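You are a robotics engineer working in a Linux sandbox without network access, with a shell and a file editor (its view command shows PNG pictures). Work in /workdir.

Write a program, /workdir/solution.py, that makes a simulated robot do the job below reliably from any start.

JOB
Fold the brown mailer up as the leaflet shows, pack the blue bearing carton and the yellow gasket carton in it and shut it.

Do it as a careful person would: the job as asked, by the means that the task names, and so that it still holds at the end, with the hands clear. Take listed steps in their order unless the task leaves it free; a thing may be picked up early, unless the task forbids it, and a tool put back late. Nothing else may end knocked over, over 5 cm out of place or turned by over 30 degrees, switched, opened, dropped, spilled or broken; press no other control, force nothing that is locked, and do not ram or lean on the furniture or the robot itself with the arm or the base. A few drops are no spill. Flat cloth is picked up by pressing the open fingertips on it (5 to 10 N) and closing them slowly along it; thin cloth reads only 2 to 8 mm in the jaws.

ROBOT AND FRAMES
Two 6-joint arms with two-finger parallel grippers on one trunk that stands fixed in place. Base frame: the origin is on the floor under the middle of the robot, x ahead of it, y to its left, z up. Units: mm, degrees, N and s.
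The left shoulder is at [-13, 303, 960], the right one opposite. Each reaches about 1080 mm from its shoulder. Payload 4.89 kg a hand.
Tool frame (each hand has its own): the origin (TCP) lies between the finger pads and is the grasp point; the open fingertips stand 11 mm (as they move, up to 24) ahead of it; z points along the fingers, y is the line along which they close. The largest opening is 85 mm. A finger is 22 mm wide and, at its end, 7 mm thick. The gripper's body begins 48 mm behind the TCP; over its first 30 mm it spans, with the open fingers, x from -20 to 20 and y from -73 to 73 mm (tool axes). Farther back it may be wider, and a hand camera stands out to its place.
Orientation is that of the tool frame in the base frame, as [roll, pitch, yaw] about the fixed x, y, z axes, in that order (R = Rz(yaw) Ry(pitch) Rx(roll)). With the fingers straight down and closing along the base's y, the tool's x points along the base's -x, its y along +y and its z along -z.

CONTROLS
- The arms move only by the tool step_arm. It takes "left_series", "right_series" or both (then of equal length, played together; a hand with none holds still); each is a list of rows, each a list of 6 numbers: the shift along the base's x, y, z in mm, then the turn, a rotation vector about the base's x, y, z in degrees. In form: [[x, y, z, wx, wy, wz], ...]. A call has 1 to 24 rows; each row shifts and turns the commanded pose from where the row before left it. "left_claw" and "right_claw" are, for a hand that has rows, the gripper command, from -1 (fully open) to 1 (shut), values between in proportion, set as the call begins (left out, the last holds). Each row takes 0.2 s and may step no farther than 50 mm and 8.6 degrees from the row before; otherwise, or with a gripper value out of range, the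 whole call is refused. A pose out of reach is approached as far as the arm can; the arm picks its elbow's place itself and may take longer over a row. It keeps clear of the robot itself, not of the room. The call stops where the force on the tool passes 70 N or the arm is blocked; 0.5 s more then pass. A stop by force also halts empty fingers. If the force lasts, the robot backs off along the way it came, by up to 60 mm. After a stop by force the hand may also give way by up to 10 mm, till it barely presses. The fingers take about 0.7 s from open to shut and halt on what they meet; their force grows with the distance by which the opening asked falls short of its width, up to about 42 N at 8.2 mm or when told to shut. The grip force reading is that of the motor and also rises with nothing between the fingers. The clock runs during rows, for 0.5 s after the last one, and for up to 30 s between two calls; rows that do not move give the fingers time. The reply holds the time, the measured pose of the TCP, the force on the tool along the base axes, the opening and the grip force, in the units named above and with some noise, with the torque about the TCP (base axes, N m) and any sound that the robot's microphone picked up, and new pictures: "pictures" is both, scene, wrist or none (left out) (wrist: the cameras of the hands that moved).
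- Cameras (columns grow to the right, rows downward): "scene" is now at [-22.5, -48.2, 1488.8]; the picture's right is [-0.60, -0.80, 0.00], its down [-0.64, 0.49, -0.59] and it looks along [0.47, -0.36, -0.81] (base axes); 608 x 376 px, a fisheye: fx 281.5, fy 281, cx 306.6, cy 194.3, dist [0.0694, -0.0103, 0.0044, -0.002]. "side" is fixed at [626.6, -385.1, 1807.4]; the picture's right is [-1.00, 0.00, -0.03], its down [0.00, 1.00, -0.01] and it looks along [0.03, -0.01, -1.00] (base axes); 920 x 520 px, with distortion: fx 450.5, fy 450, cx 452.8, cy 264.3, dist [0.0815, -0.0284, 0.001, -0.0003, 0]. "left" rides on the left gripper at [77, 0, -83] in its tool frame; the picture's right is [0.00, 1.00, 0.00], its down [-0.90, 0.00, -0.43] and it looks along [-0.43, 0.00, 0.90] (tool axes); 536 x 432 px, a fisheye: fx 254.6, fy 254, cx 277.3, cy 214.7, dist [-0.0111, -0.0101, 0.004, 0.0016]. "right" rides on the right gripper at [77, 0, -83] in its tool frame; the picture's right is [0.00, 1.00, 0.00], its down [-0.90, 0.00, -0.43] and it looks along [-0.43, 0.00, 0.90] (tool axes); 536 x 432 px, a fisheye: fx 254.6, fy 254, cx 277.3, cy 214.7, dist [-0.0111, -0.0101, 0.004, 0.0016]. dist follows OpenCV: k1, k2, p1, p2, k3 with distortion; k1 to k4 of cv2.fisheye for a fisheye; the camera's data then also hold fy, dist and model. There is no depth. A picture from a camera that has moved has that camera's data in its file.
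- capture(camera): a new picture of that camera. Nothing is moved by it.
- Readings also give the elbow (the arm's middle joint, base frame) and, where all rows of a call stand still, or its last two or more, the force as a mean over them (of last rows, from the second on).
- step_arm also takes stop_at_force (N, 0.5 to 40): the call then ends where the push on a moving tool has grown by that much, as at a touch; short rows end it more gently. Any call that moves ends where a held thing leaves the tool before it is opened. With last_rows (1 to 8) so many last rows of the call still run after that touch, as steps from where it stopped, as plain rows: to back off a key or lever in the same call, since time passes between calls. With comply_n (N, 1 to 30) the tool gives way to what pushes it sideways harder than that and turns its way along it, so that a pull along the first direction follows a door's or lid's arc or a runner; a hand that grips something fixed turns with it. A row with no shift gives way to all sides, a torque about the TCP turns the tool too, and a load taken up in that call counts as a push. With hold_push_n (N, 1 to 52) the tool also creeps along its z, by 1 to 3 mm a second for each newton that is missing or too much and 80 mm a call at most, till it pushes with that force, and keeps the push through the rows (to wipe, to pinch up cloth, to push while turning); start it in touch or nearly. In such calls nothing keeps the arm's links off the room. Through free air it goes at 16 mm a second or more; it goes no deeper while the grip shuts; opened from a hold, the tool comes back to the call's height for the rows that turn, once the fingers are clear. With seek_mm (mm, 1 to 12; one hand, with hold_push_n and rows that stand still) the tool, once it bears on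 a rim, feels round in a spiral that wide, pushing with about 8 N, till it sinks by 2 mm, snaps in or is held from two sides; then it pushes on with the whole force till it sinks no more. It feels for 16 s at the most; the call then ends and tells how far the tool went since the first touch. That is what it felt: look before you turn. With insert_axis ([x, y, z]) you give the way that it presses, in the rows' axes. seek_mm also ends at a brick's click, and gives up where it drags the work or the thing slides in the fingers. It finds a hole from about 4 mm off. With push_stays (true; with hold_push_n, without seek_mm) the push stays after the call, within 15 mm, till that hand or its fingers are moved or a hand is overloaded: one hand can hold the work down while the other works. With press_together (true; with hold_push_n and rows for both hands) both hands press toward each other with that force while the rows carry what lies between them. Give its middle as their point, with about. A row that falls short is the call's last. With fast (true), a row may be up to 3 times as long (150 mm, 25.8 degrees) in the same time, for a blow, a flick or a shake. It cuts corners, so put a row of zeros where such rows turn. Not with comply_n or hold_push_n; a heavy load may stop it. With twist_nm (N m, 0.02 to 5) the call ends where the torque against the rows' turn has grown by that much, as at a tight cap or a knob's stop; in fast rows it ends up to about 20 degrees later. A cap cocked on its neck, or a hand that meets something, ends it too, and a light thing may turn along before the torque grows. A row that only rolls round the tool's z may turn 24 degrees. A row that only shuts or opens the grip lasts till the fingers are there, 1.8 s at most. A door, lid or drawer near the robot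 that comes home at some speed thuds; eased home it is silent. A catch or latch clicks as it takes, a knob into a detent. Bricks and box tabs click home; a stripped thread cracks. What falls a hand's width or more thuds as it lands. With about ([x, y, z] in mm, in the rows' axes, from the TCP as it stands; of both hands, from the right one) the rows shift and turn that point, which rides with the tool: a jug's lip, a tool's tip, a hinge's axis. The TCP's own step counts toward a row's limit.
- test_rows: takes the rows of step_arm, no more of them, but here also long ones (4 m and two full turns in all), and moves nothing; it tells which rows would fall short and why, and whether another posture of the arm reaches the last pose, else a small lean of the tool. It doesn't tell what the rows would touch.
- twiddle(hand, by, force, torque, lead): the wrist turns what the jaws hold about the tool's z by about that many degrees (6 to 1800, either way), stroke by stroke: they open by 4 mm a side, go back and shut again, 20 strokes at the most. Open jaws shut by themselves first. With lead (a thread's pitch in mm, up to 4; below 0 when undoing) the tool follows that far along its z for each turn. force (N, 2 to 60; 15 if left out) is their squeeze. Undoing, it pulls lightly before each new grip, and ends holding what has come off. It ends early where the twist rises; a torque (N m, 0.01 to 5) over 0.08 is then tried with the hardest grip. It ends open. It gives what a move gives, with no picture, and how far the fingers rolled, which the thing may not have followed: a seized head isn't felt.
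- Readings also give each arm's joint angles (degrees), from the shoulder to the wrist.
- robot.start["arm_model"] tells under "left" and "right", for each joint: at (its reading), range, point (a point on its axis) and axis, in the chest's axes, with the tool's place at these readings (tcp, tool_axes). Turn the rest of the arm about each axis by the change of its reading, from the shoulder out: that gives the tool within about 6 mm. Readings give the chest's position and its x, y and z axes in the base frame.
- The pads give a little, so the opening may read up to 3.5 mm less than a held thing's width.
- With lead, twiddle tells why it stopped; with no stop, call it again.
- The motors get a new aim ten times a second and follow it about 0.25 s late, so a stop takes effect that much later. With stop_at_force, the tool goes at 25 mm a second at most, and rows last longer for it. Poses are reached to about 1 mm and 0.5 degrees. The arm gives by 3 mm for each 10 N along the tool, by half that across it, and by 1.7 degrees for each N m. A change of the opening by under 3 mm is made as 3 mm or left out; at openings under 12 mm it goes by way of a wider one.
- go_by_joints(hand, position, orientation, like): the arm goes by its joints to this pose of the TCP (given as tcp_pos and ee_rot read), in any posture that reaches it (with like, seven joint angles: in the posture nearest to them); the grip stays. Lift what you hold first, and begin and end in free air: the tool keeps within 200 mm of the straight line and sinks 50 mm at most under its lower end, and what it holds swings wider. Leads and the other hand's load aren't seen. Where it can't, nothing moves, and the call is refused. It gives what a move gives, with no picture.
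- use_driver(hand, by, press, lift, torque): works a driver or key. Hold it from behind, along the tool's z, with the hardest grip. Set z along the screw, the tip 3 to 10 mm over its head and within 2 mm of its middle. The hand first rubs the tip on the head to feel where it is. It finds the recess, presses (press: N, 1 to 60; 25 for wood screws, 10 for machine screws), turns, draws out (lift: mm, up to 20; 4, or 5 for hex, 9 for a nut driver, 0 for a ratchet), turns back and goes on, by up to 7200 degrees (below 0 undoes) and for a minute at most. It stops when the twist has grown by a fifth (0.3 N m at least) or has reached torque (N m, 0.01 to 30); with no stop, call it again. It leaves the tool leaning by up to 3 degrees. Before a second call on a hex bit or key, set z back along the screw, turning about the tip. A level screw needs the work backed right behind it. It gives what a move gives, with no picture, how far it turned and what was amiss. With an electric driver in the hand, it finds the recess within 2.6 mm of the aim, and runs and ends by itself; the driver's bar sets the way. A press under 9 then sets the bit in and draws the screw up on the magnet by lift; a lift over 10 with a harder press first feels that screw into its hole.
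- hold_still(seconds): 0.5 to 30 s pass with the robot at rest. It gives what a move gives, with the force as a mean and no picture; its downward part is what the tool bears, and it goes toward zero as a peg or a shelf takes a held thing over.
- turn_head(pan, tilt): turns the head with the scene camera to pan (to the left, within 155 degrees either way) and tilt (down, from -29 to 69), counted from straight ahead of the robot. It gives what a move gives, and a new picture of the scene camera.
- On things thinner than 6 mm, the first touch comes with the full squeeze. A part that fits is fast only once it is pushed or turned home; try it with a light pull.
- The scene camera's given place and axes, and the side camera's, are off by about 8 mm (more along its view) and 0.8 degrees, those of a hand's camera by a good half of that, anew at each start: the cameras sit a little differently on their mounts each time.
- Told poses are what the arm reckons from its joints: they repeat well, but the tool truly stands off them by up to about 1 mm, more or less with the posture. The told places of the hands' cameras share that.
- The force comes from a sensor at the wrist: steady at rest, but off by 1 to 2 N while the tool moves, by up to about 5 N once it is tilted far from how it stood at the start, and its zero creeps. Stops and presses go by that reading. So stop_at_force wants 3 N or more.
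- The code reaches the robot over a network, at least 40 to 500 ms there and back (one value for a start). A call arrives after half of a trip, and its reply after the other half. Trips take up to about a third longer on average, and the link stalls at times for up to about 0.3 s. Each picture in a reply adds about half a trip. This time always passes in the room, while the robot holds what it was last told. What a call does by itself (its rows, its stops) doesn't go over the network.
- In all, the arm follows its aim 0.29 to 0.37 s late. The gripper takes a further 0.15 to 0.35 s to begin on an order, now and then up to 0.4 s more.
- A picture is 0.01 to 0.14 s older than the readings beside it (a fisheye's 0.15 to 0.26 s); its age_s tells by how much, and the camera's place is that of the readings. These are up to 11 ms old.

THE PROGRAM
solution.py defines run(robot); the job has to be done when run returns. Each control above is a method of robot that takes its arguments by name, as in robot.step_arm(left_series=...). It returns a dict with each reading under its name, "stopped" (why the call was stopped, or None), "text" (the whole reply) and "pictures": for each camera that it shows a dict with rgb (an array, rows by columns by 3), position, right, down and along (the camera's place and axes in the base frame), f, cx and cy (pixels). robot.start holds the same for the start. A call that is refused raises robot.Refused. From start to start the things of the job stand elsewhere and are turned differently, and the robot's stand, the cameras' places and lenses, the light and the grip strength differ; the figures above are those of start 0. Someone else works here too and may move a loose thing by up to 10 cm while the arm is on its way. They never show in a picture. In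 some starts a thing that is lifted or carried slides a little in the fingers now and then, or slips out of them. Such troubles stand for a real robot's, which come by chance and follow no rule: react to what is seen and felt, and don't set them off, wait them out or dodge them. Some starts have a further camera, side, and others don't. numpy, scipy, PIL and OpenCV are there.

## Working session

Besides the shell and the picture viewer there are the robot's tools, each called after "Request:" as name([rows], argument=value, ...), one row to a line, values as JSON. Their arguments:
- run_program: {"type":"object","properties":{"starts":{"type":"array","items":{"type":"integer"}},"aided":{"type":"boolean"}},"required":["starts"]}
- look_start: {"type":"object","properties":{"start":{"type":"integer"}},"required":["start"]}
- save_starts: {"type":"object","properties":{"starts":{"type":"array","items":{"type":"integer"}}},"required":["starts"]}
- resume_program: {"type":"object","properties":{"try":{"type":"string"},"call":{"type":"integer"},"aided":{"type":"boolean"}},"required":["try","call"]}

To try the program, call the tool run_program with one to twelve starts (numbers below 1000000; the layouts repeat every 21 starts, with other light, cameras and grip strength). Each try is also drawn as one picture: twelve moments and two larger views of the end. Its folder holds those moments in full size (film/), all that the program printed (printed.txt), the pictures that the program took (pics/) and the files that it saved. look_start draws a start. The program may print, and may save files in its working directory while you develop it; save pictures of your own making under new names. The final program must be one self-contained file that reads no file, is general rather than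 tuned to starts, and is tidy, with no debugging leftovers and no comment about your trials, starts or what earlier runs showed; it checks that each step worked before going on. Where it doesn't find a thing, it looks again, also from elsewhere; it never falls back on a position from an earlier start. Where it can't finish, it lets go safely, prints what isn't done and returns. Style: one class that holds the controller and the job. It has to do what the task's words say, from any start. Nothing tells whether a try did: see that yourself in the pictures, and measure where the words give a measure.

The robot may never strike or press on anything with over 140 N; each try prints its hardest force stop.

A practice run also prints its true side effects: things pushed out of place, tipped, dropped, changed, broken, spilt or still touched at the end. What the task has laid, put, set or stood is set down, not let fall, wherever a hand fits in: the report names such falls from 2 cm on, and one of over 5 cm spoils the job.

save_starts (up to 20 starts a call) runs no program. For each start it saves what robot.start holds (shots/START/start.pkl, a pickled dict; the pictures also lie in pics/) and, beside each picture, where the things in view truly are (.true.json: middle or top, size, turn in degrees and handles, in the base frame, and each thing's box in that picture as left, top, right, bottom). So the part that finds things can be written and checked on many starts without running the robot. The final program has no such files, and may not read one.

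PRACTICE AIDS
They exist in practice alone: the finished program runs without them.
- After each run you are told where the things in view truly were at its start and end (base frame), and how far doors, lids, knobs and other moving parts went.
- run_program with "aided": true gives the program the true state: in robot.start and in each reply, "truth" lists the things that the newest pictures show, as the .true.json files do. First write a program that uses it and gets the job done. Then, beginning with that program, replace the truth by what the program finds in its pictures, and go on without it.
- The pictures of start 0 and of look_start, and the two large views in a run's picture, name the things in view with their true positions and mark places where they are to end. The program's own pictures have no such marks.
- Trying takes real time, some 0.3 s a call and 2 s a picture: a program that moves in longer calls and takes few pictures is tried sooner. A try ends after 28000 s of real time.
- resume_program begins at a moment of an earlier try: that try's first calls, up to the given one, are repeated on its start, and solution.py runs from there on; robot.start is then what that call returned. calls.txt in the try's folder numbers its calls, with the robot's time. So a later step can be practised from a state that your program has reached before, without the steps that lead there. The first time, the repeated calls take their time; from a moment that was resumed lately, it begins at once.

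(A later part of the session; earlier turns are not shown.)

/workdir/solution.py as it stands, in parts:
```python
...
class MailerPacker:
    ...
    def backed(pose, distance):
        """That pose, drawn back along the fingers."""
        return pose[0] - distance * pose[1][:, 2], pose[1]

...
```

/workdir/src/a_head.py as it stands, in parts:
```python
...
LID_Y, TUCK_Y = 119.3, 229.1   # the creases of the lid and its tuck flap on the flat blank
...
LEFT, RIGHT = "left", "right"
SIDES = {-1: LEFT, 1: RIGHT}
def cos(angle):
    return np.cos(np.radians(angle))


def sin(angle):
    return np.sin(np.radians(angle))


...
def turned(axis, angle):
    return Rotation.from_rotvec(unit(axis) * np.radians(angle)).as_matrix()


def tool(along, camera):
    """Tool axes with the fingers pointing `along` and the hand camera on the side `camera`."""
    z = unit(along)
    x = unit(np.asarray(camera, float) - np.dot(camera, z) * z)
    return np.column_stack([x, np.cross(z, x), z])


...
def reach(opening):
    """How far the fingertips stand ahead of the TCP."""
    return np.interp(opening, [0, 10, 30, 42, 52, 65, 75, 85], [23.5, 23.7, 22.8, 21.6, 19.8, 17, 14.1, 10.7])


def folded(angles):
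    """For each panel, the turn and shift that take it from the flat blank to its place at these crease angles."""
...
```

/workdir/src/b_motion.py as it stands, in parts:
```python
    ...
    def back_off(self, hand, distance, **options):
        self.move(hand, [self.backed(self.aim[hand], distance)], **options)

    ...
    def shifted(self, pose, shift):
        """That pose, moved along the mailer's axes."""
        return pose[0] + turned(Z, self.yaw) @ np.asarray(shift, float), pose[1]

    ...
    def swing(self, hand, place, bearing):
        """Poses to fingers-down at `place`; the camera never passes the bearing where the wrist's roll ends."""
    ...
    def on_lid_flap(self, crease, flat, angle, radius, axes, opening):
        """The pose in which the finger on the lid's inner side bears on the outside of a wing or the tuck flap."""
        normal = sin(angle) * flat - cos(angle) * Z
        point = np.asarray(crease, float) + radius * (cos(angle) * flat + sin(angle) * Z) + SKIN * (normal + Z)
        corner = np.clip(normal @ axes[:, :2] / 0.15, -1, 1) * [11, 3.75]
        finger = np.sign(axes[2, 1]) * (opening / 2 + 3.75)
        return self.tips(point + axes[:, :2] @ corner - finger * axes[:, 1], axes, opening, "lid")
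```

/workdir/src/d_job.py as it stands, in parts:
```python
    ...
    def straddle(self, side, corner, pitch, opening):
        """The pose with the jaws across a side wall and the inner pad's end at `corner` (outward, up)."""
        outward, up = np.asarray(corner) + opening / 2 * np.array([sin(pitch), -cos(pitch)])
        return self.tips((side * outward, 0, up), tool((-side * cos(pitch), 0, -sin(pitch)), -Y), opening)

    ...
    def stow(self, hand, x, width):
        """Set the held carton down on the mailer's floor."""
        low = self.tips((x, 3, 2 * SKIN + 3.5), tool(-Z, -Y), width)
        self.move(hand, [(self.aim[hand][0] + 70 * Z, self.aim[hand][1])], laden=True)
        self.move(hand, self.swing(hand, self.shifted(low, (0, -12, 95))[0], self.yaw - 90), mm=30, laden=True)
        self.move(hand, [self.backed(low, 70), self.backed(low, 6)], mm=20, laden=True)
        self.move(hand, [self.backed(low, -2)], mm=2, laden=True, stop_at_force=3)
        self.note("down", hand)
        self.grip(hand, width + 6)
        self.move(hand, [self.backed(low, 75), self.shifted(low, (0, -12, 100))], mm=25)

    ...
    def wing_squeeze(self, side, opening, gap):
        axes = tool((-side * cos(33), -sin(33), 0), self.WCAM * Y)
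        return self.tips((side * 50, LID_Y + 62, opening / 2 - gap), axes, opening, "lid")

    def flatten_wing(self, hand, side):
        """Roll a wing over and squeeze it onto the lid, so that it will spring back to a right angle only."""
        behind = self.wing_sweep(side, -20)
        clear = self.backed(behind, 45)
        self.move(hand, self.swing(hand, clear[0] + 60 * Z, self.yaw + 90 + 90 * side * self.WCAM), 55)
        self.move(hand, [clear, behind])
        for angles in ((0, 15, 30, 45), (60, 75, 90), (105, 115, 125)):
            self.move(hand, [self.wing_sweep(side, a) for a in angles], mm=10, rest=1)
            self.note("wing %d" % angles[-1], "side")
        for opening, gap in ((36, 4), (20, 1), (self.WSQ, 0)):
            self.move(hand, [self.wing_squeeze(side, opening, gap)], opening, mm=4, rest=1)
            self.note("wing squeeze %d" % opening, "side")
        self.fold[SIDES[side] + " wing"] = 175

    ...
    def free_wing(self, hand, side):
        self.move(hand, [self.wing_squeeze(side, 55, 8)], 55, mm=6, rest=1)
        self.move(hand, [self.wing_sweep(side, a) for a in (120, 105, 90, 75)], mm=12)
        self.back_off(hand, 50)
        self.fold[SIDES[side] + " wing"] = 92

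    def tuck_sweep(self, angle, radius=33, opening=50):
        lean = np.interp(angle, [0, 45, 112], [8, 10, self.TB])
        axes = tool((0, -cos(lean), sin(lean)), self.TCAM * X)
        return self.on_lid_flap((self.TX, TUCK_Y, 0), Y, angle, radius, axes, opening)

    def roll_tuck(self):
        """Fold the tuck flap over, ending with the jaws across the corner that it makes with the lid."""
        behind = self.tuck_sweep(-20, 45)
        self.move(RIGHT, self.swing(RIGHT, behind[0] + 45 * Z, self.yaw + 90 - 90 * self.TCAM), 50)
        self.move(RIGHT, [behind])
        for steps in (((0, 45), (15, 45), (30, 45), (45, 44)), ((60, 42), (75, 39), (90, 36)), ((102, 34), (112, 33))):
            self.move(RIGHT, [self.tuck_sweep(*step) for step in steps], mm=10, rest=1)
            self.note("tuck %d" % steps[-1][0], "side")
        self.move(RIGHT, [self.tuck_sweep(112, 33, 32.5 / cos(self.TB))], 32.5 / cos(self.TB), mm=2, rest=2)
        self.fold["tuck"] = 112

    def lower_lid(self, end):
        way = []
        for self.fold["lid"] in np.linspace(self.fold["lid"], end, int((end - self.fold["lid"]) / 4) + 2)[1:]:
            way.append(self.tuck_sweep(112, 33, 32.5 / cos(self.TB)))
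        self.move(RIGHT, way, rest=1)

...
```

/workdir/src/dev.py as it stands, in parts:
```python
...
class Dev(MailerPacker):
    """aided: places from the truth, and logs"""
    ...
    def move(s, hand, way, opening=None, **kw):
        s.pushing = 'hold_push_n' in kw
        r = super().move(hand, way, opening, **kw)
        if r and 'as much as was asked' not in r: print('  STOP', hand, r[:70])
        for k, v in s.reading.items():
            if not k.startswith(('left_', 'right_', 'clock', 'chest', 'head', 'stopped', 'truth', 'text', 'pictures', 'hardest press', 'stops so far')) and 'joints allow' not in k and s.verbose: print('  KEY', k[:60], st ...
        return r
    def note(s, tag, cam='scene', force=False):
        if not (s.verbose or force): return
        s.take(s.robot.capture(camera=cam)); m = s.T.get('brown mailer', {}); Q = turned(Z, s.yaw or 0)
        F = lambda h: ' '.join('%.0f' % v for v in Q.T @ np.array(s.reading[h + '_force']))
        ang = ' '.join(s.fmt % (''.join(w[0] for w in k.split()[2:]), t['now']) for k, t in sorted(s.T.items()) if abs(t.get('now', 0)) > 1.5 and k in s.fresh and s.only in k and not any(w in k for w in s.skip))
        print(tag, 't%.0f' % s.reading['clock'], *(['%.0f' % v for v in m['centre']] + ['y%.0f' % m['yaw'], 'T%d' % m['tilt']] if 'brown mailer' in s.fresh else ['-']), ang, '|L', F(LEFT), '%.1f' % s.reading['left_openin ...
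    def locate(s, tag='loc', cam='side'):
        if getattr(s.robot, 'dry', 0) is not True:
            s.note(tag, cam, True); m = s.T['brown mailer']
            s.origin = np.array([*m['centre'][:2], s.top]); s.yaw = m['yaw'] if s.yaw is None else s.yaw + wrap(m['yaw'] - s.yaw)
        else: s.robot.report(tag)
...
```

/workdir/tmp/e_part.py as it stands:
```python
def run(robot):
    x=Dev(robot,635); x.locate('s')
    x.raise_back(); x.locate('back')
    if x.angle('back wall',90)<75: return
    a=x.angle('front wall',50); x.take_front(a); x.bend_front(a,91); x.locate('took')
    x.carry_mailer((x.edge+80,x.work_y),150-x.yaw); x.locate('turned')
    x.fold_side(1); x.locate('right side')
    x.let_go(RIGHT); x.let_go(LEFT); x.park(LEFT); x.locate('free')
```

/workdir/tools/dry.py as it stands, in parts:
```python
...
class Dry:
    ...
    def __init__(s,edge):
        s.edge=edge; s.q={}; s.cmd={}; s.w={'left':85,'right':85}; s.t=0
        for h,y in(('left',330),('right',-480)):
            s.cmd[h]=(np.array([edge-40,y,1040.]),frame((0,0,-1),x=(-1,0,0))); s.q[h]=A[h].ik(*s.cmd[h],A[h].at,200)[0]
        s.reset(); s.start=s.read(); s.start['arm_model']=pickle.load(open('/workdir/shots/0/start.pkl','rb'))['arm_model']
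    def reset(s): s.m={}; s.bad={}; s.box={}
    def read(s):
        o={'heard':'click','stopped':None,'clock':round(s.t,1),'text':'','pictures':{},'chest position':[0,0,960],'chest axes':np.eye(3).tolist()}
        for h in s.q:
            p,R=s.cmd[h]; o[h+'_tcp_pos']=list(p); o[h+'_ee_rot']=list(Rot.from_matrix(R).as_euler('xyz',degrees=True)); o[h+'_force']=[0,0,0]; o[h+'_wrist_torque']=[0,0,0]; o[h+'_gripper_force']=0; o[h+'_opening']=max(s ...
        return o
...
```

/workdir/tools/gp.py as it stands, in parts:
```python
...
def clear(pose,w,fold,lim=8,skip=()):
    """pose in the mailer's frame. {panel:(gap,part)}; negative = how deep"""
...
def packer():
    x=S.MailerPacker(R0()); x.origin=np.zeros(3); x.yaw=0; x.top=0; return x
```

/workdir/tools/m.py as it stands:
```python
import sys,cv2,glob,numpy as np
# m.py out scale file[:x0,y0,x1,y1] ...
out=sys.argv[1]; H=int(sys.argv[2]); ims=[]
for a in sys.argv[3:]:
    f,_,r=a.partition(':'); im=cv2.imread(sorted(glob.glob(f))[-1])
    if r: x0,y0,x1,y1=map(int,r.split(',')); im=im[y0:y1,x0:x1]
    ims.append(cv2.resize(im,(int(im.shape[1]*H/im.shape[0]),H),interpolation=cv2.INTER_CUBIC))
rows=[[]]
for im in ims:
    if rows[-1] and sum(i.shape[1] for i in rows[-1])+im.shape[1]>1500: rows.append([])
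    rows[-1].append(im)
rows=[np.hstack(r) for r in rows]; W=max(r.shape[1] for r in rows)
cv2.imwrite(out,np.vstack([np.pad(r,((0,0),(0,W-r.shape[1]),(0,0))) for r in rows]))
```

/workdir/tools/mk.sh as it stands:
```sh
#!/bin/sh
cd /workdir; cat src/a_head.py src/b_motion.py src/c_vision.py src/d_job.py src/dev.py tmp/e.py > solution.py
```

```bash
cd /workdir; head -14 runs/041_start4/printed.txt; awk '$1>=292' runs/041_start4/calls.txt | awk '{printf "%s %s %s; ", $1,$2,substr($4,1,4)}'; ls runs/041_start4/pics | grep png | tr '\n' ' '
```

```text
s t529 700 -97 741 y-91 T0 bw=90 fw=90 lfe=90 liw=85 low=90 lwt=94 l=-7 rbe=90 riw=93 row=90 rwt=87 |L -1 -0 0 0.0 |R 0 2 -1 2.6
wing 45 t539 700 -97 742 y-91 T1 llw=26 l=2 |L -3 1 -2 55.1 |R 2 0 -1 3.3
wing 90 t542 701 -97 743 y-91 T1 llw=88 |L -3 0 -2 55.1 |R 2 1 -0 2.6
wing 125 t544 701 -98 742 y-92 T0 llw=125 l=-4 tf=-5 |L -2 -1 -1 55.4 |R 2 2 -0 3.3
wing squeeze 36 t547 701 -98 742 y-92 T0 llw=138 l=-7 tf=-5 |L -2 -1 -2 36.3 |R 2 2 -0 3.3
wing squeeze 20 t549 701 -98 742 y-91 T0 llw=155 l=-6 tf=-5 |L -1 -1 -1 20.1 |R 0 1 -0 2.6
wing squeeze 4 t551 701 -98 742 y-91 T0 llw=172 l=-7 tf=-5 |L -1 -1 -1 7.9 |R 1 1 -0 2.6
tilted t553 701 -97 741 y-91 T0 llw=172 l=6 tf=-5 |L -1 0 -2 7.9 |R 1 1 -0 2.6
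let go t558 701 -98 741 y-90 T0 llw=172 l=5 tf=-5 |L -1 -0 -2 7.9 |R -1 2 -1 30.0
  OFF r [-0.7 -2.   3. ] 0.4 566.8 [ 0.5 -3.6  2.5]
wing 45 t570 705 -99 742 y-87 T0 llw=172 l=6 rlw=30 tf=-5 |L -6 -0 -2 7.9 |R 6 2 -3 59.1
wing 90 t573 706 -101 742 y-87 T0 llw=172 l=6 rlw=95 tf=-5 |L -1 -1 -2 7.9 |R 1 3 -1 56.4
wing 125 t575 706 -101 742 y-87 T0 llw=172 l=6 rlw=121 tf=-5 |L -2 0 -2 7.9 |R 1 1 -2 55.4
wing squeeze 36 t578 702 -100 742 y-90 T0 llw=172 l=5 rlw=139 tf=-5 |L -1 -1 -0 7.9 |R 2 2 -2 37.3
292 528.7 capt; 293 529.3 capt; 294 532.9 step; 295 535.8 step; 296 538.6 step; 297 538.9 capt; 298 541.5 step; 299 541.8 capt; 300 544.0 step; 301 544.3 capt; 302 546.6 step; 303 547.0 capt; 304 548.7 step; 305 549.1 capt; 306 550.8 step; 307 551.1 capt; 308 553.3 step; 309 553.6 capt; 310 556.2 step; 311 557.6 step; 312 557.9 capt; 313 563.9 step; 314 566.8 step; 315 569.8 step; 316 570.1 capt; 317 572.7 step; 318 573.0 capt; 319 574.9 step; 320 575.4 capt; 321 577.7 step; 322 578.1 capt; 323 579.8 step; 324 580.1 capt; 325 582.5 step; 326 582.8 capt; 327 585.0 step; 328 587.2 step; 329 588.5 step; 330 588.8 capt; 331 594.8 step; 332 596.0 step; 333 598.8 step; 334 599.1 capt; 335 601.7 step; 336 602.0 capt; 337 604.3 step; 338 604.7 capt; 339 607.7 step; 340 608.0 capt; 341 610.0 step; 342 611.4 step; 343 613.5 step; 344 614.9 step; 345 615.2 capt; 346 617.0 step; 347 619.0 step; 348 619.3 capt; 349 622.2 step; 350 622.5 capt; 351 624.7 step; 352 625.0 capt; 353 627.2 step; 354 627.5 capt; 355 629.2 step; 356 629.5 capt; 357 631.3 step; 358 631.6 capt; 359 633.4 step; 360 635.3 step; 361 642.1 step; 362 642.5 capt; 363 645.1 step; 364 647.5 step; 365 647.8 capt; 366 652.4 step; 367 652.7 capt; 368 654.8 step; 369 656.2 step; 370 659.6 step; 371 659.9 capt; 348_side.png 349_side.png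 354_side.png 356_side.png 358_side.png 360_side.png 362_side.png 364_side.png 366_side.png 369_side.png 374_side.png 376_side.png 378_side.png 380_side.png 382_side.png 384_side.png 388_side.png 393_side.png 395_side.png 397_side.png 399_side.png 404_side.png 407_side.png 409_side.png 411_side.png 414_side.png 416_side.png 418_side.png 422_side.png 425_side.png 427_side.png 431_side.png 
```

```bash
cd /workdir; P=runs/041_start4/pics; R=240,270,420,470; python3 tools/m.py tmp/a.png 330 $P/354_side.png:$R $P/364_side.png:$R $P/374_side.png:$R $P/388_side.png:$R $P/393_side.png:$R $P/395_side.png:$R $P/397_side.png:$R $P/404_side.png:$R $P/409_side.png:$R $P/411_side.png:$R
```

```text
(no output)
```

View /workdir/tmp/a.png

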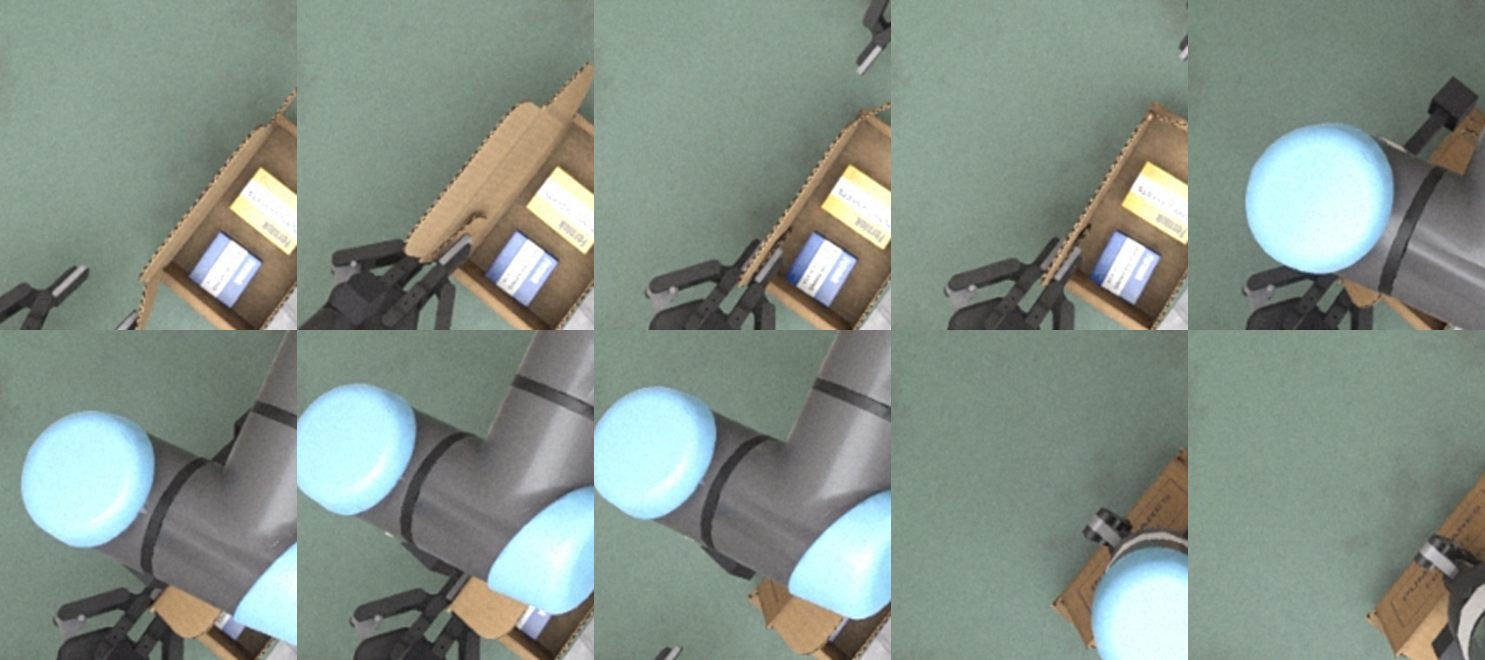

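```bash
cd /workdir
python3 - <<'EOF'
p='/workdir/src/d_job.py'; s=open(p).read()
a=s.index("        self.move(hand, [self.wing_squeeze(side, 55, 8)]"); b=s.index("        self.fold[SIDES[side] + \" wing\"] = 92")
s=s[:a]+'''        self.move(hand, [self.wing_squeeze(side, 72, 7)], 72, mm=8, rest=2)
        self.back_off(hand, 70)
'''+s[b:]
s=s.replace("behind = self.tuck_sweep(-20, 45)","behind = self.tuck_sweep(-38, 50)").replace("(((0, 45), (15, 45)","(((-15, 45), (0, 45), (15, 45)")
open(p,'w').write(s)
EOF
cat > tmp/e.py <<'EOF'
def run(robot):
    x=Dev(robot,635); x.yaw=-90; x.locate('s'); x.pinch=(1,36,28); x.origin=np.array([700.5,-97.5,740]); x.yaw=-91
    x.fold={f'{h} {n}':90 for h in(LEFT,RIGHT) for n in("outer", "top", "inner", "back ear", "front ear")}; x.fold.update(front=90,back=90,lid=7)
    x.skip=('wall','ear')
    x.free_wing(RIGHT,1); x.note('right wing','side')
    x.roll_tuck(); x.note('tuck','side'); x.note('tuck','left'); x.free_wing(LEFT,-1); x.note('freed','side')
    x.move(LEFT,[x.shifted(x.aim[LEFT],(-40,0,-40))])
    for e in (20,32,44,56,62,68):
        x.lower_lid(e); x.note('lid %d'%e,'left')
        if np.linalg.norm(x.reading['right_force'])>15: return
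EOF
tools/mk.sh
```

```text
(no output)
```

Request:
resume_program(try="runs/041_start4", call=326, aided=true)

```text
start 4: the program ran to its end; ended at 627 s after 31 calls; force stops 0; side effects: spares box on the floor; spares bearing on the floor; spares gaskets on the floor; picture: runs/042_start4/film.png
truly, at the start (base frame, mm): brown mailer middle [789.0, -264.0, 741.0], turned -86.0 degrees; blue bearing carton middle [809.0, 65.0, 749.0], turned 123.0 degrees; brown mailer inside top [793.0, -263.0, 743.0], turned -86.0 degrees; yellow gasket carton middle [760.0, -614.0, 750.0], turned 70.0 degrees; brown mailer left inner wall middle [777.0, -70.0, 741.0], turned to 0.0 degrees (shut 90.0, open 0.0); brown mailer left front ear middle [695.0, -154.0, 741.0], turned to -0.0 degrees (shut 90.0, open 0.0); brown mailer left wall top middle [779.0, -104.0, 741.0], turned to 0.0 degrees (shut 90.0, open 0.0); brown mailer left outer wall middle [781.0, -139.0, 741.0], turned to -0.0 degrees (shut 90.0, open 0.0); brown mailer right front ear middle [710.0, -384.0, 741.0], turned to -0.0 degrees (shut 90.0, open 0.0); brown mailer front wall middle [701.0, -269.0, 741.0], turned to 0.0 degrees (shut 90.0, open 0.0); brown mailer left back ear middle [868.0, -143.0, 741.0], turned to 0.0 degrees (shut 90.0, open 0.0); brown mailer right inner wall middle [801.0, -457.0, 741.0], turned to 0.0 degrees (shut 90.0, open 0.0); brown mailer right wall top middle [799.0, -423.0, 741.0], turned to 0.0 degrees (shut 90.0, open 0.0); brown mailer right outer wall middle [797.0, -388.0, 741.0], turned to -0.0 degrees (shut 90.0, open 0.0)
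truly, at the end (base frame, mm): brown mailer middle [646.0, -64.0, 78.0], turned -1.0 degrees; blue bearing carton middle [416.0, -118.0, 9.0], turned 130.0 degrees; brown mailer inside top [646.0, -67.0, 81.0], turned -1.0 degrees; yellow gasket carton middle [322.0, -148.0, 10.0], turned -76.0 degrees
truly, parts that move: brown mailer left inner wall turns from 90 (shut) to 0 (open) degrees: 0 at the start, 0 to 85.4 on the way, 85.4 at the end; brown mailer left front ear turns from 90 (shut) to 0 (open) degrees: -0 at the start, -0 to -0 on the way, -0 at the end; brown mailer left wall top turns from 90 (shut) to 0 (open) degrees: 0 at the start, 0 to 94 on the way, 93.9 at the end; brown mailer left outer wall turns from 90 (shut) to 0 (open) degrees: -0 at the start, -0 to 89.6 on the way, 89.6 at the end; brown mailer right front ear turns from 90 (shut) to 0 (open) degrees: -0 at the start, -0 to -0 on the way, -0 at the end; brown mailer front wall turns from 90 (shut) to 0 (open) degrees: 0 at the start, 0 to 90.8 on the way, 89.8 at the end; brown mailer left back ear turns from 90 (shut) to 0 (open) degrees: 0 at the start, 0 to 89.5 on the way, 89.5 at the end; brown mailer right inner wall turns from 90 (shut) to 0 (open) degrees: 0 at the start, 0 to 92.8 on the way, 92.8 at the end
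s t583 702 -98 741 y-91 T0 bw=91 lbe=90 liw=85 llw=172 low=90 lwt=94 l=6 riw=93 rlw=172 row=90 rwt=86 tf=-5 |L -1 1 -2 7.9 |R -1 1 -2 8.2
right wing t587 702 -99 742 y-90 T0 llw=172 l=5 rlw=97 tf=-5 |L -1 -0 -2 7.9 |R -0 2 -2 71.9
tuck 45 t598 701 -105 746 y-92 T3 llw=172 l=8 rlw=97 tf=27 |L 1 -3 1 7.9 |R 1 3 5 52.1
tuck 90 t600 703 -98 741 y-91 T0 llw=172 l=7 rlw=97 tf=42 |L -1 -1 -2 7.9 |R -0 0 7 55.4
tuck 112 t603 703 -100 741 y-89 T0 llw=172 l=7 rlw=97 tf=52 |L -1 1 -2 7.9 |R -0 -2 10 57.1
tuck t606 704 -100 741 y-90 T0 llw=172 l=8 rlw=97 tf=52 |L -1 -5 -2 7.9 |R -0 5 5 40.9
tuck t606 704 -100 741 y-90 T0 llw=172 l=8 rlw=97 tf=52 |L -1 -5 -2 7.9 |R -0 5 5 40.9
freed t610 687 -98 742 y-94 T0 llw=103 l=18 rlw=97 tf=27 |L -1 -1 -2 71.9 |R -1 2 3 38.0
lid 20 t614 672 -98 747 y-96 T10 llw=103 l=13 rlw=97 tf=27 |L -0 -1 -2 71.9 |R -0 2 1 36.3
lid 32 t617 654 -98 744 y-102 T11 llw=103 l=17 rlw=97 tf=27 |L -0 -1 -2 71.9 |R 0 1 1 37.0
  KEY heard thud
lid 44 t619 646 -64 78 y-1 T112  |L -0 -1 -1 71.9 |R 1 1 -1 37.0
lid 56 t622 646 -64 78 y-1 T112  |L -0 -1 -2 71.9 |R 0 2 -2 37.0
lid 62 t624 646 -64 78 y-1 T112  |L -1 -1 -2 71.9 |R 0 1 -2 37.0
lid 68 t626 646 -64 78 y-1 T112  |L -0 -1 -1 71.9 |R 1 1 -2 37.0
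```

```bash
cd /workdir; ls runs/042_start4/pics | grep png | tr '\n' ' '; cat > tmp/g.py <<'EOF'
import sys; sys.path.insert(0,'/workdir/tools')
from gp import *
x=packer(); x.TB=26; x.TCAM=1; x.TX=10; x.WCAM=1
x.fold={f'{h} {n}':90 for h in('left','right') for n in("outer", "top", "inner", "back ear", "front ear")}; x.fold.update({'front':90,'back':90,'lid':7,'right wing':97,'left wing':172})
A,t=S.folded(x.fold)['lid']
for a,r in((-38,50),(-15,45),(0,45),(15,45),(30,45),(45,44),(60,42),(75,39),(90,36),(112,33)):
    p,R=x.tuck_sweep(a,r); tip=(p+S.reach(50)*R[:,2]-t)@A
    print(a,np.round(tip),np.round(R[:,1]@A,2),clear((p,R),50,{**x.fold,'tuck':a}))
EOF
python3 tmp/g.py; P=runs/042_start4/pics; python3 tools/m.py tmp/a.png 430 $(ls $P/*left.png | head -1) runs/042_start4/film.png:0,0,1280,600
```

```text
385_side.png 386_side.png 390_side.png 394_side.png 396_side.png 398_side.png 400_side.png 401_left.png 404_side.png 407_left.png 410_left.png 412_left.png 414_left.png 416_left.png 418_left.png -38 [ 10. 263. -63.] [0.  0.1 1. ] {'tuck': (-3, 'pad')}
-15 [ 10. 268. -44.] [0.  0.1 1. ] {'tuck': (-1, 'pad')}
0 [ 10. 270. -32.] [0.  0.1 1. ] {'tuck': (0, 'pad')}
15 [ 10. 268. -20.] [0.  0.1 1. ] {'tuck': (0, 'pad')}
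30 [ 10. 264.  -9.] [0.  0.2 1. ] {'tuck': (0, 'pad')}
45 [ 10. 256.  -0.] [0.  0.2 1. ] {'tuck': (0, 'pad')}
60 [ 10. 244.   5.] [0.  0.2 1. ] {'tuck': (0, 'pad')}
75 [ 10. 232.  12.] [0.  0.3 1. ] {'tuck': (-1, 'pad')}
90 [ 10. 222.  14.] [0.  0.3 0.9] {'tuck': (0, 'pad')}
112 [ 10. 207.  10.] [0.  0.4 0.9] {'tuck': (0, 'pad')}
```

View /workdir/tmp/a.png

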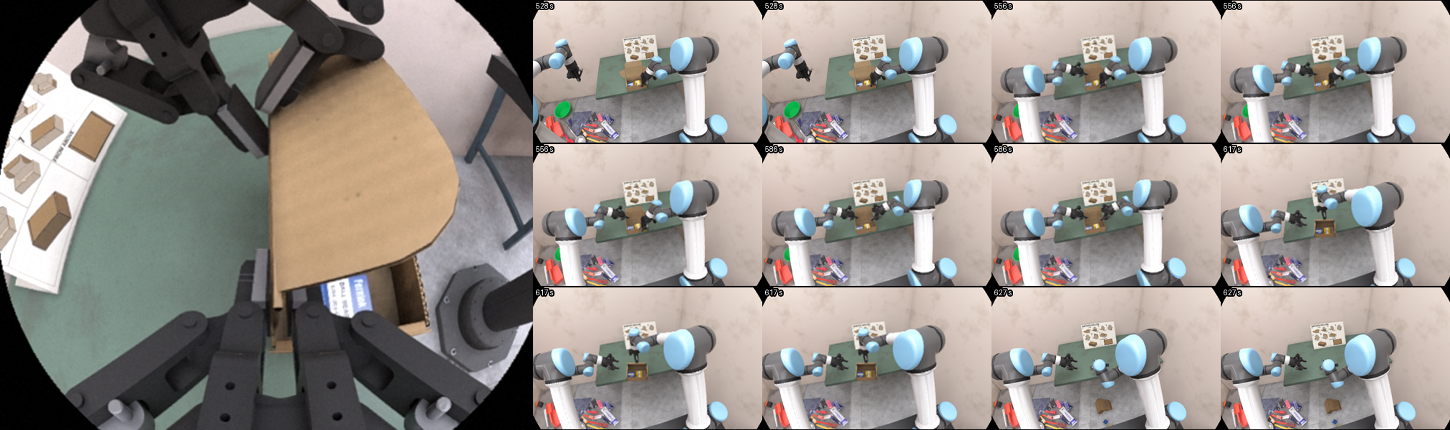

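```bash
cd /workdir
python3 - <<'EOF'
p='/workdir/src/d_job.py'; s=open(p).read()
a=s.index("    def tuck_sweep"); b=s.index("        self.move(RIGHT, [self.tuck_sweep(112, 33, 32.5")
s=s[:a]+'''    def tuck_sweep(self, angle, radius=33, opening=50):
        lean = np.interp(angle, [0, 45, 112], [8, 10, self.TB]) if opening == 0 else self.TB
        axes = tool((0, -cos(lean), sin(lean)), self.TCAM * X)
        return self.on_lid_flap((self.TX, TUCK_Y, 0), Y, angle, radius, axes, opening)

    def roll_tuck(self):
        """Fold the tuck flap over, ending with the jaws across the corner that it makes with the lid."""
        behind = self.tuck_sweep(-30, 50, 0)
        self.move(RIGHT, self.swing(RIGHT, behind[0] + 45 * Z, self.yaw + 90 - 90 * self.TCAM), 0)
        self.move(RIGHT, [behind])
        for steps in (((-15, 45), (0, 45), (15, 45), (30, 45), (45, 44)), ((60, 42), (75, 40), (90, 40), (100, 40))):
            self.move(RIGHT, [self.tuck_sweep(*step, 0) for step in steps], mm=10, rest=1)
            self.note("tuck %d" % steps[-1][0], "left")
        self.move(RIGHT, [self.tuck_sweep(a, 42, 0) for a in (80, 60, 40)], mm=12)
        self.move(RIGHT, [self.tuck_sweep(35, 44)], 50, mm=8, rest=2)
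        self.note("tuck set", "left")
        for steps in (((50, 42), (65, 40), (80, 38)), ((92, 36), (102, 34), (112, 33))):
            self.move(RIGHT, [self.tuck_sweep(*step) for step in steps], mm=10, rest=1)
            self.note("tuck %d" % steps[-1][0], "left")
'''+s[b:]
open(p,'w').write(s)
EOF
sed -i "s/x.note('tuck','side'); //" tmp/e.py; sed -i "s/if np.linalg.norm(x.reading\['right_force'\])>15: return/if np.linalg.norm(x.reading['right_force'])>15 or x.T['brown mailer']['centre'][0]<670: return/" tmp/e.py; tools/mk.sh
```

```text
(no output)
```

Request:
resume_program(try="runs/041_start4", call=326, aided=true)

```text
start 4: the program ran to its end; ended at 637 s after 35 calls; force stops 4, the hardest at 81 N; side effects: none; picture: runs/043_start4/film.png
truly, at the start (base frame, mm): brown mailer middle [789.0, -264.0, 741.0], turned -86.0 degrees; blue bearing carton middle [809.0, 65.0, 749.0], turned 123.0 degrees; brown mailer inside top [793.0, -263.0, 743.0], turned -86.0 degrees; yellow gasket carton middle [760.0, -614.0, 750.0], turned 70.0 degrees; brown mailer left inner wall middle [777.0, -70.0, 741.0], turned to 0.0 degrees (shut 90.0, open 0.0); brown mailer left front ear middle [695.0, -154.0, 741.0], turned to -0.0 degrees (shut 90.0, open 0.0); brown mailer left wall top middle [779.0, -104.0, 741.0], turned to 0.0 degrees (shut 90.0, open 0.0); brown mailer left outer wall middle [781.0, -139.0, 741.0], turned to -0.0 degrees (shut 90.0, open 0.0); brown mailer right front ear middle [710.0, -384.0, 741.0], turned to -0.0 degrees (shut 90.0, open 0.0); brown mailer front wall middle [701.0, -269.0, 741.0], turned to 0.0 degrees (shut 90.0, open 0.0); brown mailer left back ear middle [868.0, -143.0, 741.0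], turned to 0.0 degrees (shut 90.0, open 0.0); brown mailer right inner wall middle [801.0, -457.0, 741.0], turned to 0.0 degrees (shut 90.0, open 0.0); brown mailer right wall top middle [799.0, -423.0, 741.0], turned to 0.0 degrees (shut 90.0, open 0.0); brown mailer right outer wall middle [797.0, -388.0, 741.0], turned to -0.0 degrees (shut 90.0, open 0.0)
truly, at the end (base frame, mm): brown mailer middle [764.0, -136.0, 741.0], turned -35.0 degrees; blue bearing carton middle [716.0, -102.0, 752.0], turned 145.0 degrees; brown mailer inside top [766.0, -132.0, 743.0], turned -35.0 degrees; yellow gasket carton middle [757.0, -132.0, 753.0], turned 55.0 degrees; brown mailer left wall top middle [690.0, -84.0, 804.0], turned to 93.4 degrees (shut 90.0, open 0.0); brown mailer left front ear middle [672.0, -110.0, 772.0], turned to 89.5 degrees (shut 90.0, open 0.0); brown mailer left outer wall middle [687.0, -82.0, 773.0], turned to 89.6 degrees (shut 90.0, open 0.0); brown mailer left inner wall middle [693.0, -86.0, 773.0], turned to 86.4 degrees (shut 90.0, open 0.0); brown mailer left lid wing middle [722.0, -62.0, 861.0], turned to 103.5 degrees (shut 90.0, open 0.0); brown mailer front wall middle [732.0, -182.0, 773.0], turned to 89.8 degrees (shut 90.0, open 0.0); brown mailer lid middle [798.0, -87.0, 859.0], turned to -2.8 degrees (shut 90.0, open 0.0); brown mailer back wall middle [796.0, -89.0, 773.0], turned to 90.0 degrees (shut 90.0, open 0.0); brown mailer tuck flap middle [801.0, -82.0, 942.0], turned to -3.3 degrees (shut 90.0, open 0.0); brown mailer right wall top middle [838.0, -187.0, 805.0], turned to 86.4 degrees (shut 90.0, open 0.0); brown mailer right inner wall middle [835.0, -185.0, 774.0], turned to 93.0 degrees (shut 90.0, open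 0.0); brown mailer right lid wing middle [856.0, -155.0, 861.0], turned to 77.7 degrees (shut 90.0, open 0.0)
truly, parts that move: brown mailer left inner wall turns from 90 (shut) to 0 (open) degrees: 0 at the start, 0 to 86.4 on the way, 86.4 at the end; brown mailer left front ear turns from 90 (shut) to 0 (open) degrees: -0 at the start, -0 to 89.5 on the way, 89.5 at the end; brown mailer left wall top turns from 90 (shut) to 0 (open) degrees: 0 at the start, 0 to 94 on the way, 93.4 at the end; brown mailer left outer wall turns from 90 (shut) to 0 (open) degrees: -0 at the start, -0 to 89.6 on the way, 89.6 at the end; brown mailer right front ear turns from 90 (shut) to 0 (open) degrees: -0 at the start, -0 to -0 on the way, -0 at the end; brown mailer front wall turns from 90 (shut) to 0 (open) degrees: 0 at the start, 0 to 89.8 on the way, 89.8 at the end; brown mailer left back ear turns from 90 (shut) to 0 (open) degrees: 0 at the start, 0 to 0 on the way, 0 at the end; brown mailer right inner wall turns from 90 (shut) to 0 (open) degrees: 0 at the start, 0 to 93 on the way, 93 at the end
s t583 702 -98 741 y-91 T0 bw=91 fw=90 liw=85 llw=172 low=90 lwt=94 l=6 riw=93 rlw=172 row=90 rwt=86 tf=-5 |L -1 1 -2 7.9 |R -1 1 -2 8.2
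right wing t587 702 -99 742 y-90 T0 llw=172 l=5 rlw=97 tf=-5 |L -1 -0 -2 7.9 |R -0 2 -3 71.9
  OFF r [ 4. -2. 11.] 3.3 598.5 [  0.6 -17.2  49.5]
tuck 45 t598 695 -148 794 y-91 T32 llw=172 l=15 rlw=97 tf=-10 |L -17 -2 -10 7.9 |R 17 1 50 0.0
  STOP right stopped in row 4 (right hand): the force on the tool passed its limit 
tuck 100 t600 696 -150 791 y-90 T32 llw=172 l=7 rlw=97 tf=-3 |L -3 -1 3 7.9 |R 2 1 8 9.9
  OFF r [ 1.9 -3.6  2.7] 0.7 603.7 [ -1.8 -17.7  18. ]
tuck set t606 739 -167 789 y-62 T31 llw=172 l=-16 rlw=91 |L -11 3 -7 15.8 |R 13 3 31 50.8
  STOP right stopped in row 6 (right hand): the force on the tool passed its limit 
tuck 80 t609 731 -164 791 y-65 T31 llw=172 l=-11 rlw=71 tf=-3 |L -0 4 3 14.9 |R -2 -5 6 64.7
  STOP right stopped in row 7 (right hand): the force on the tool passed its limit 
tuck 112 t612 733 -164 790 y-63 T30 llw=172 l=-13 rlw=73 tf=-3 |L -3 1 3 14.5 |R 1 -2 7 60.1
  STOP right stopped in row 19 (right hand): the force on the tool passed its limit
tuck t617 727 -162 791 y-66 T31 llw=172 l=-11 rlw=72 tf=-3 |L -1 5 1 11.9 |R 1 -5 5 39.9
freed t621 764 -136 741 y-35 T0 llw=104 l=-3 rlw=78 tf=-3 |L -0 -0 -2 71.9 |R -1 1 1 39.9
lid 20 t625 764 -136 741 y-35 T0 llw=104 l=-3 rlw=78 tf=-3 |L -0 -0 -2 71.9 |R -0 2 1 39.9
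lid 32 t628 764 -136 741 y-35 T0 llw=104 l=-3 rlw=78 tf=-3 |L -0 -0 -2 71.9 |R -0 2 0 39.9
lid 44 t630 764 -136 741 y-35 T0 llw=104 l=-3 rlw=78 tf=-3 |L -0 -1 -2 71.9 |R 1 1 -1 39.9
lid 56 t632 764 -136 741 y-35 T0 llw=104 l=-3 rlw=78 tf=-3 |L -0 -1 -2 71.9 |R 2 1 -1 39.9
lid 62 t635 764 -136 741 y-35 T0 llw=104 l=-3 rlw=78 tf=-3 |L -0 -1 -2 71.9 |R 1 2 -2 39.9
lid 68 t637 764 -136 741 y-35 T0 llw=104 l=-3 rlw=78 tf=-3 |L -0 -0 -2 71.9 |R 1 2 -2 39.9
```

```bash
cd /workdir; python3 - <<'EOF'
p='/workdir/src/d_job.py'; s=open(p).read()
s=s.replace("""        self.move(RIGHT, self.swing(RIGHT, behind[0] + 45 * Z, self.yaw + 90 - 90 * self.TCAM), 0)
""","""        self.move(RIGHT, [self.shifted(self.aim[RIGHT], (10, 25, 70))])
        self.move(RIGHT, self.swing(RIGHT, behind[0] + 35 * Z, self.yaw + 90 - 90 * self.TCAM), 0)
""")
s=s.replace("""        self.move(hand, self.swing(hand, self.shifted(low, (0, -12, 95))[0], self.yaw - 90), mm=30, laden=True)
""","""        self.move(hand, self.swing(hand, self.shifted(low, (-210 if hand == LEFT else 210, -20, 95))[0], self.yaw - 90), mm=30, laden=True)
        self.move(hand, [self.shifted(low, (0, -12, 95))], mm=30, laden=True)
""")
open(p,'w').write(s)
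p='/workdir/tools/dry.py'; s=open(p).read()
s=s.replace("        s.t+=.7\n","""                if os.environ.get('G') and s.x.origin is not None and not s.held and np.linalg.norm(r[:3])+3*np.linalg.norm(r[3:])>12.1 and s.t>float(os.environ['G']):
                    import gp, solution as S
                    Q=S.turned(S.Z,s.x.yaw); f=sys._getframe(); nm=[]
                    while f: nm.append('%s:%d'%(f.f_code.co_name,f.f_lineno)); f=f.f_back
                    nm=[n for n in nm if not n.startswith(('move','step_arm','back_off'))][0]
                    for k_ in(.5,0):
                        pp=s.cmd[h][0]-k_*np.array(r[:3])
                        if np.linalg.norm(pp-s.x.origin)<420:
                            for n,v in gp.clear((Q.T@(pp-s.x.origin),Q.T@s.cmd[h][1]),max(s.w[h],0),s.x.fold,7).items():
                                d=s.hit.setdefault((nm,h[0]),{}); d[n]=min(d.get(n,v),v)
        s.t+=.7
""").replace("s.box={}","s.box={}; s.hit={}").replace("        s.reset()\nif","        for k,d in s.hit.items(): print('   HIT',*k,' '.join('%s:%d(%s)'%(n.replace('left','L').replace('right','R'),v[0],v[1][:3]) for n,v in d.items()))\n        s.reset()\nif")
open(p,'w').write(s)
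EOF
cp tmp/e.py tmp/e_part.py; cp tmp/e_full.py tmp/e.py; tools/mk.sh; time G=240 python3 tools/dry.py 635 | grep HIT | cut -c1-200; cp tmp/e_part.py tmp/e.py; tools/mk.sh
```

```text
   HIT nudge:465 l base:5(pad)
   HIT tilt_lid:498 l lid:-21(fol) tuck:5(spr) L wing:-18(fol)
   HIT flatten_wing:484 r tuck:-8(cou) R wing:-4(pad)
   HIT roll_tuck:517 r tuck:-10(fol)
   HIT roll_tuck:519 r tuck:-9(cou)
   HIT roll_tuck:520 r tuck:4(pad)
   HIT lower_lid:532 r lid:-24(pad) tuck:-28(pad)
   HIT press_lid:536 r lid:5(pad)
   HIT press_lid:543 r lid:-12(fol) tuck:-11(fol)
real	0m10.408s
user	0m10.481s
sys	0m0.060s
```

```bash
cd /workdir; python3 - <<'EOF'
p='/workdir/src/d_job.py'; s=open(p).read()
s=s.replace("self.shifted(self.aim[RIGHT], (10, 25, 70))","self.shifted(self.aim[RIGHT], (10, 0, 75))")
s=s.replace("""        clear = self.backed(behind, 45)
        self.move(hand, self.swing(hand, clear[0] + 60 * Z, self.yaw + 90 + 90 * side * self.WCAM), 55)
        self.move(hand, [clear, behind])
""","""        clear = self.backed(behind, 40)
        self.move(hand, self.swing(hand, self.shifted(clear, (side * 45, -75, 20))[0], self.yaw + 90 + 90 * side * self.WCAM), 55)
        self.move(hand, [self.shifted(clear, (side * 20, -10, 0)), clear, behind])
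""")
open(p,'w').write(s)
p='/workdir/tools/dry.py'; s=open(p).read()
s=s.replace("for n,v in d.items()))","for n,v in d.items()),'##',__import__('linecache').getline('/workdir/solution.py',int(k[0].split(':')[1])).strip()[10:75])")
open(p,'w').write(s)
EOF
cp tmp/e_full.py tmp/e.py; tools/mk.sh; G=240 V=1 python3 tools/dry.py 635 | awk '/^blue/{p=1} p' | grep "HIT\|wing\|tuck" | cut -c1-200; cp tmp/e_part.py tmp/e.py; tools/mk.sh
```

```text
   HIT nudge:465 l base:5(pad) ## hand, [behind(start - side * 7, 8)], mm=25)
left wing      t 335 r err  0.0 jump   8 table   80 gap  335 body  341 sing  62 margins [155  76  59 132  80  86] box 133
left wing      t 335 l err  0.0 jump   9 table  125 gap  160 body  384 sing  33 margins [157  56  60 125  80  70] box 144
   HIT tilt_lid:498 l lid:-21(fol) tuck:5(spr) L wing:-18(fol) ## LEFT, way, rest=1)
right wing     t 360 r err  0.0 jump   8 table   80 gap  154 body  335 sing  33 margins [155  67  55 122  75  86] box 105
tuck           t 382 r err  0.0 jump  11 table  199 gap   51 body  373 sing  34 margins [155  53  17 116  75  97] box 148
   HIT roll_tuck:514 r tuck:6(pad) ## RIGHT, self.swing(RIGHT, behind[0] + 35 * Z, self.yaw + 90 - 90 *
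   HIT roll_tuck:517 r tuck:-10(fol) ## RIGHT, [self.tuck_sweep(*step, 0) for step in steps], mm=10, rest
   HIT roll_tuck:519 r tuck:-9(cou) ## RIGHT, [self.tuck_sweep(a, 42, 0) for a in (80, 60, 40)], mm=12)
   HIT roll_tuck:520 r tuck:4(pad) ## RIGHT, [self.tuck_sweep(35, 44)], 50, mm=8, rest=2)
   HIT free_wing:502 l lid:7(pad) ## off(hand, 70)
   HIT lower_lid:532 r lid:-24(pad) tuck:-28(pad) ## RIGHT, way, rest=1)
   HIT press_lid:536 r lid:5(pad) ## RIGHT, [self.backed(self.aim[RIGHT], 45), above], mm=25)
   HIT press_lid:543 r lid:-12(fol) tuck:-11(fol) ## off(RIGHT, 70)
```

```bash
cd /workdir; sed -i 's/self.shifted(self.aim\[RIGHT\], (10, 0, 75))/self.shifted(self.aim[RIGHT], (10, 0, 90))/' src/d_job.py; tools/mk.sh
```

```text
(no output)
```

Request:
resume_program(try="runs/041_start4", call=326, aided=true)

```text
start 4: the program ran to its end; ended at 637 s after 37 calls; force stops 0; side effects: spares box lid is still touched; spares box flap is still touched; picture: runs/044_start4/film.png
truly, at the start (base frame, mm): brown mailer middle [789.0, -264.0, 741.0], turned -86.0 degrees; blue bearing carton middle [809.0, 65.0, 749.0], turned 123.0 degrees; brown mailer inside top [793.0, -263.0, 743.0], turned -86.0 degrees; yellow gasket carton middle [760.0, -614.0, 750.0], turned 70.0 degrees; brown mailer left inner wall middle [777.0, -70.0, 741.0], turned to 0.0 degrees (shut 90.0, open 0.0); brown mailer left front ear middle [695.0, -154.0, 741.0], turned to -0.0 degrees (shut 90.0, open 0.0); brown mailer left wall top middle [779.0, -104.0, 741.0], turned to 0.0 degrees (shut 90.0, open 0.0); brown mailer left outer wall middle [781.0, -139.0, 741.0], turned to -0.0 degrees (shut 90.0, open 0.0); brown mailer right front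 ear middle [710.0, -384.0, 741.0], turned to -0.0 degrees (shut 90.0, open 0.0); brown mailer front wall middle [701.0, -269.0, 741.0], turned to 0.0 degrees (shut 90.0, open 0.0); brown mailer left back ear middle [868.0, -143.0, 741.0], turned to 0.0 degrees (shut 90.0, open 0.0); brown mailer right inner wall middle [801.0, -457.0, 741.0], turned to 0.0 degrees (shut 90.0, open 0.0); brown mailer right wall top middle [799.0, -423.0, 741.0], turned to 0.0 degrees (shut 90.0, open 0.0); brown mailer right outer wall middle [797.0, -388.0, 741.0], turned to -0.0 degrees (shut 90.0, open 0.0)
truly, at the end (base frame, mm): brown mailer middle [704.0, -99.0, 741.0], turned -91.0 degrees; blue bearing carton middle [703.0, -42.0, 752.0], turned 92.0 degrees; yellow gasket carton middle [700.0, -116.0, 753.0], turned 0.0 degrees; brown mailer tuck flap middle [655.0, -98.0, 817.0], turned to 108.4 degrees (shut 90.0, open 0.0); brown mailer lid middle [708.0, -99.0, 825.0], turned to 67.1 degrees (shut 90.0, open 0.0); brown mailer front wall middle [647.0, -98.0, 773.0], turned to 89.8 degrees (shut 90.0, open 0.0); brown mailer right lid wing middle [698.0, -178.0, 803.0], turned to 96.9 degrees (shut 90.0, open 0.0); brown mailer left wall top middle [705.0, -9.0, 804.0], turned to 93.9 degrees (shut 90.0, open 0.0); brown mailer right wall top middle [702.0, -189.0, 805.0], turned to 86.5 degrees (shut 90.0, open 0.0); brown mailer left lid wing middle [700.0, -22.0, 804.0], turned to 103.3 degrees (shut 90.0, open 0.0); brown mailer right inner wall middle [702.0, -185.0, 774.0], turned to 92.8 degrees (shut 90.0, open 0.0); brown mailer left outer wall middle [705.0, -5.0, 773.0], turned to 89.6 degrees (shut 90.0, open 0.0); brown mailer right outer wall middle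 [702.0, -192.0, 773.0], turned to 89.6 degrees (shut 90.0, open 0.0); brown mailer left inner wall middle [705.0, -12.0, 773.0], turned to 85.4 degrees (shut 90.0, open 0.0); brown mailer back wall middle [759.0, -100.0, 773.0], turned to 91.2 degrees (shut 90.0, open 0.0)
truly, parts that move: brown mailer left inner wall turns from 90 (shut) to 0 (open) degrees: 0 at the start, 0 to 85.4 on the way, 85.4 at the end; brown mailer left front ear turns from 90 (shut) to 0 (open) degrees: -0 at the start, -0 to -0 on the way, -0 at the end; brown mailer left wall top turns from 90 (shut) to 0 (open) degrees: 0 at the start, 0 to 94 on the way, 93.9 at the end; brown mailer left outer wall turns from 90 (shut) to 0 (open) degrees: -0 at the start, -0 to 89.6 on the way, 89.6 at the end; brown mailer right front ear turns from 90 (shut) to 0 (open) degrees: -0 at the start, -0 to -0 on the way, -0 at the end; brown mailer front wall turns from 90 (shut) to 0 (open) degrees: 0 at the start, 0 to 89.8 on the way, 89.8 at the end; brown mailer left back ear turns from 90 (shut) to 0 (open) degrees: 0 at the start, 0 to 0 on the way, 0 at the end; brown mailer right inner wall turns from 90 (shut) to 0 (open) degrees: 0 at the start, 0 to 92.8 on the way, 92.8 at the end
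s t583 702 -98 741 y-91 T0 bw=91 fw=90 liw=85 llw=172 low=90 lwt=94 l=6 riw=93 rlw=172 row=90 rwt=86 tf=-5 |L -1 1 -2 7.9 |R -1 1 -2 8.2
right wing t587 702 -99 741 y-90 T0 llw=172 l=5 rlw=97 tf=-5 |L -1 -1 -1 7.9 |R -0 3 -2 71.9
tuck 45 t600 702 -98 741 y-91 T0 llw=172 l=7 rlw=97 tf=36 |L -0 -4 -2 7.9 |R 1 3 6 0.0
tuck 100 t603 702 -98 741 y-91 T0 llw=172 l=7 rlw=97 tf=98 |L -0 -2 -2 7.9 |R 1 2 6 0.0
tuck set t608 702 -99 742 y-90 T0 llw=172 l=6 rlw=97 tf=52 |L -1 -1 -1 7.9 |R -1 0 2 50.2
tuck 80 t610 702 -99 741 y-90 T0 llw=172 l=6 rlw=97 tf=78 |L -1 -2 -1 7.9 |R -1 2 3 50.2
tuck 112 t612 703 -99 741 y-89 T0 llw=172 l=6 rlw=97 tf=106 |L -1 2 -1 7.9 |R -0 -2 5 50.8
tuck t615 701 -99 741 y-90 T0 llw=172 l=5 rlw=97 tf=110 |L 0 -3 -2 7.9 |R -1 3 2 36.3
freed t619 701 -99 741 y-90 T0 llw=104 l=6 rlw=97 tf=109 |L -0 -1 -2 71.9 |R 0 1 3 36.0
lid 20 t624 700 -99 741 y-91 T0 llw=103 l=18 rlw=97 tf=111 |L -0 -0 -2 71.9 |R -0 -0 6 35.3
lid 32 t627 700 -99 741 y-91 T0 llw=103 l=29 rlw=97 tf=114 |L -0 -0 -2 71.9 |R -1 1 3 35.3
lid 44 t629 700 -99 741 y-91 T0 llw=103 l=42 rlw=97 tf=114 |L -0 -0 -2 71.9 |R -0 1 2 35.6
lid 56 t632 700 -99 741 y-91 T0 llw=103 l=54 rlw=97 tf=113 |L -0 -0 -2 71.9 |R 0 -0 2 36.0
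lid 62 t634 702 -99 741 y-91 T0 llw=103 l=60 rlw=97 tf=111 |L -0 -0 -2 71.9 |R 1 1 -0 36.0
lid 68 t636 704 -99 741 y-91 T0 llw=103 l=67 rlw=97 tf=108 |L -0 -0 -2 71.9 |R 1 0 -0 36.0
```

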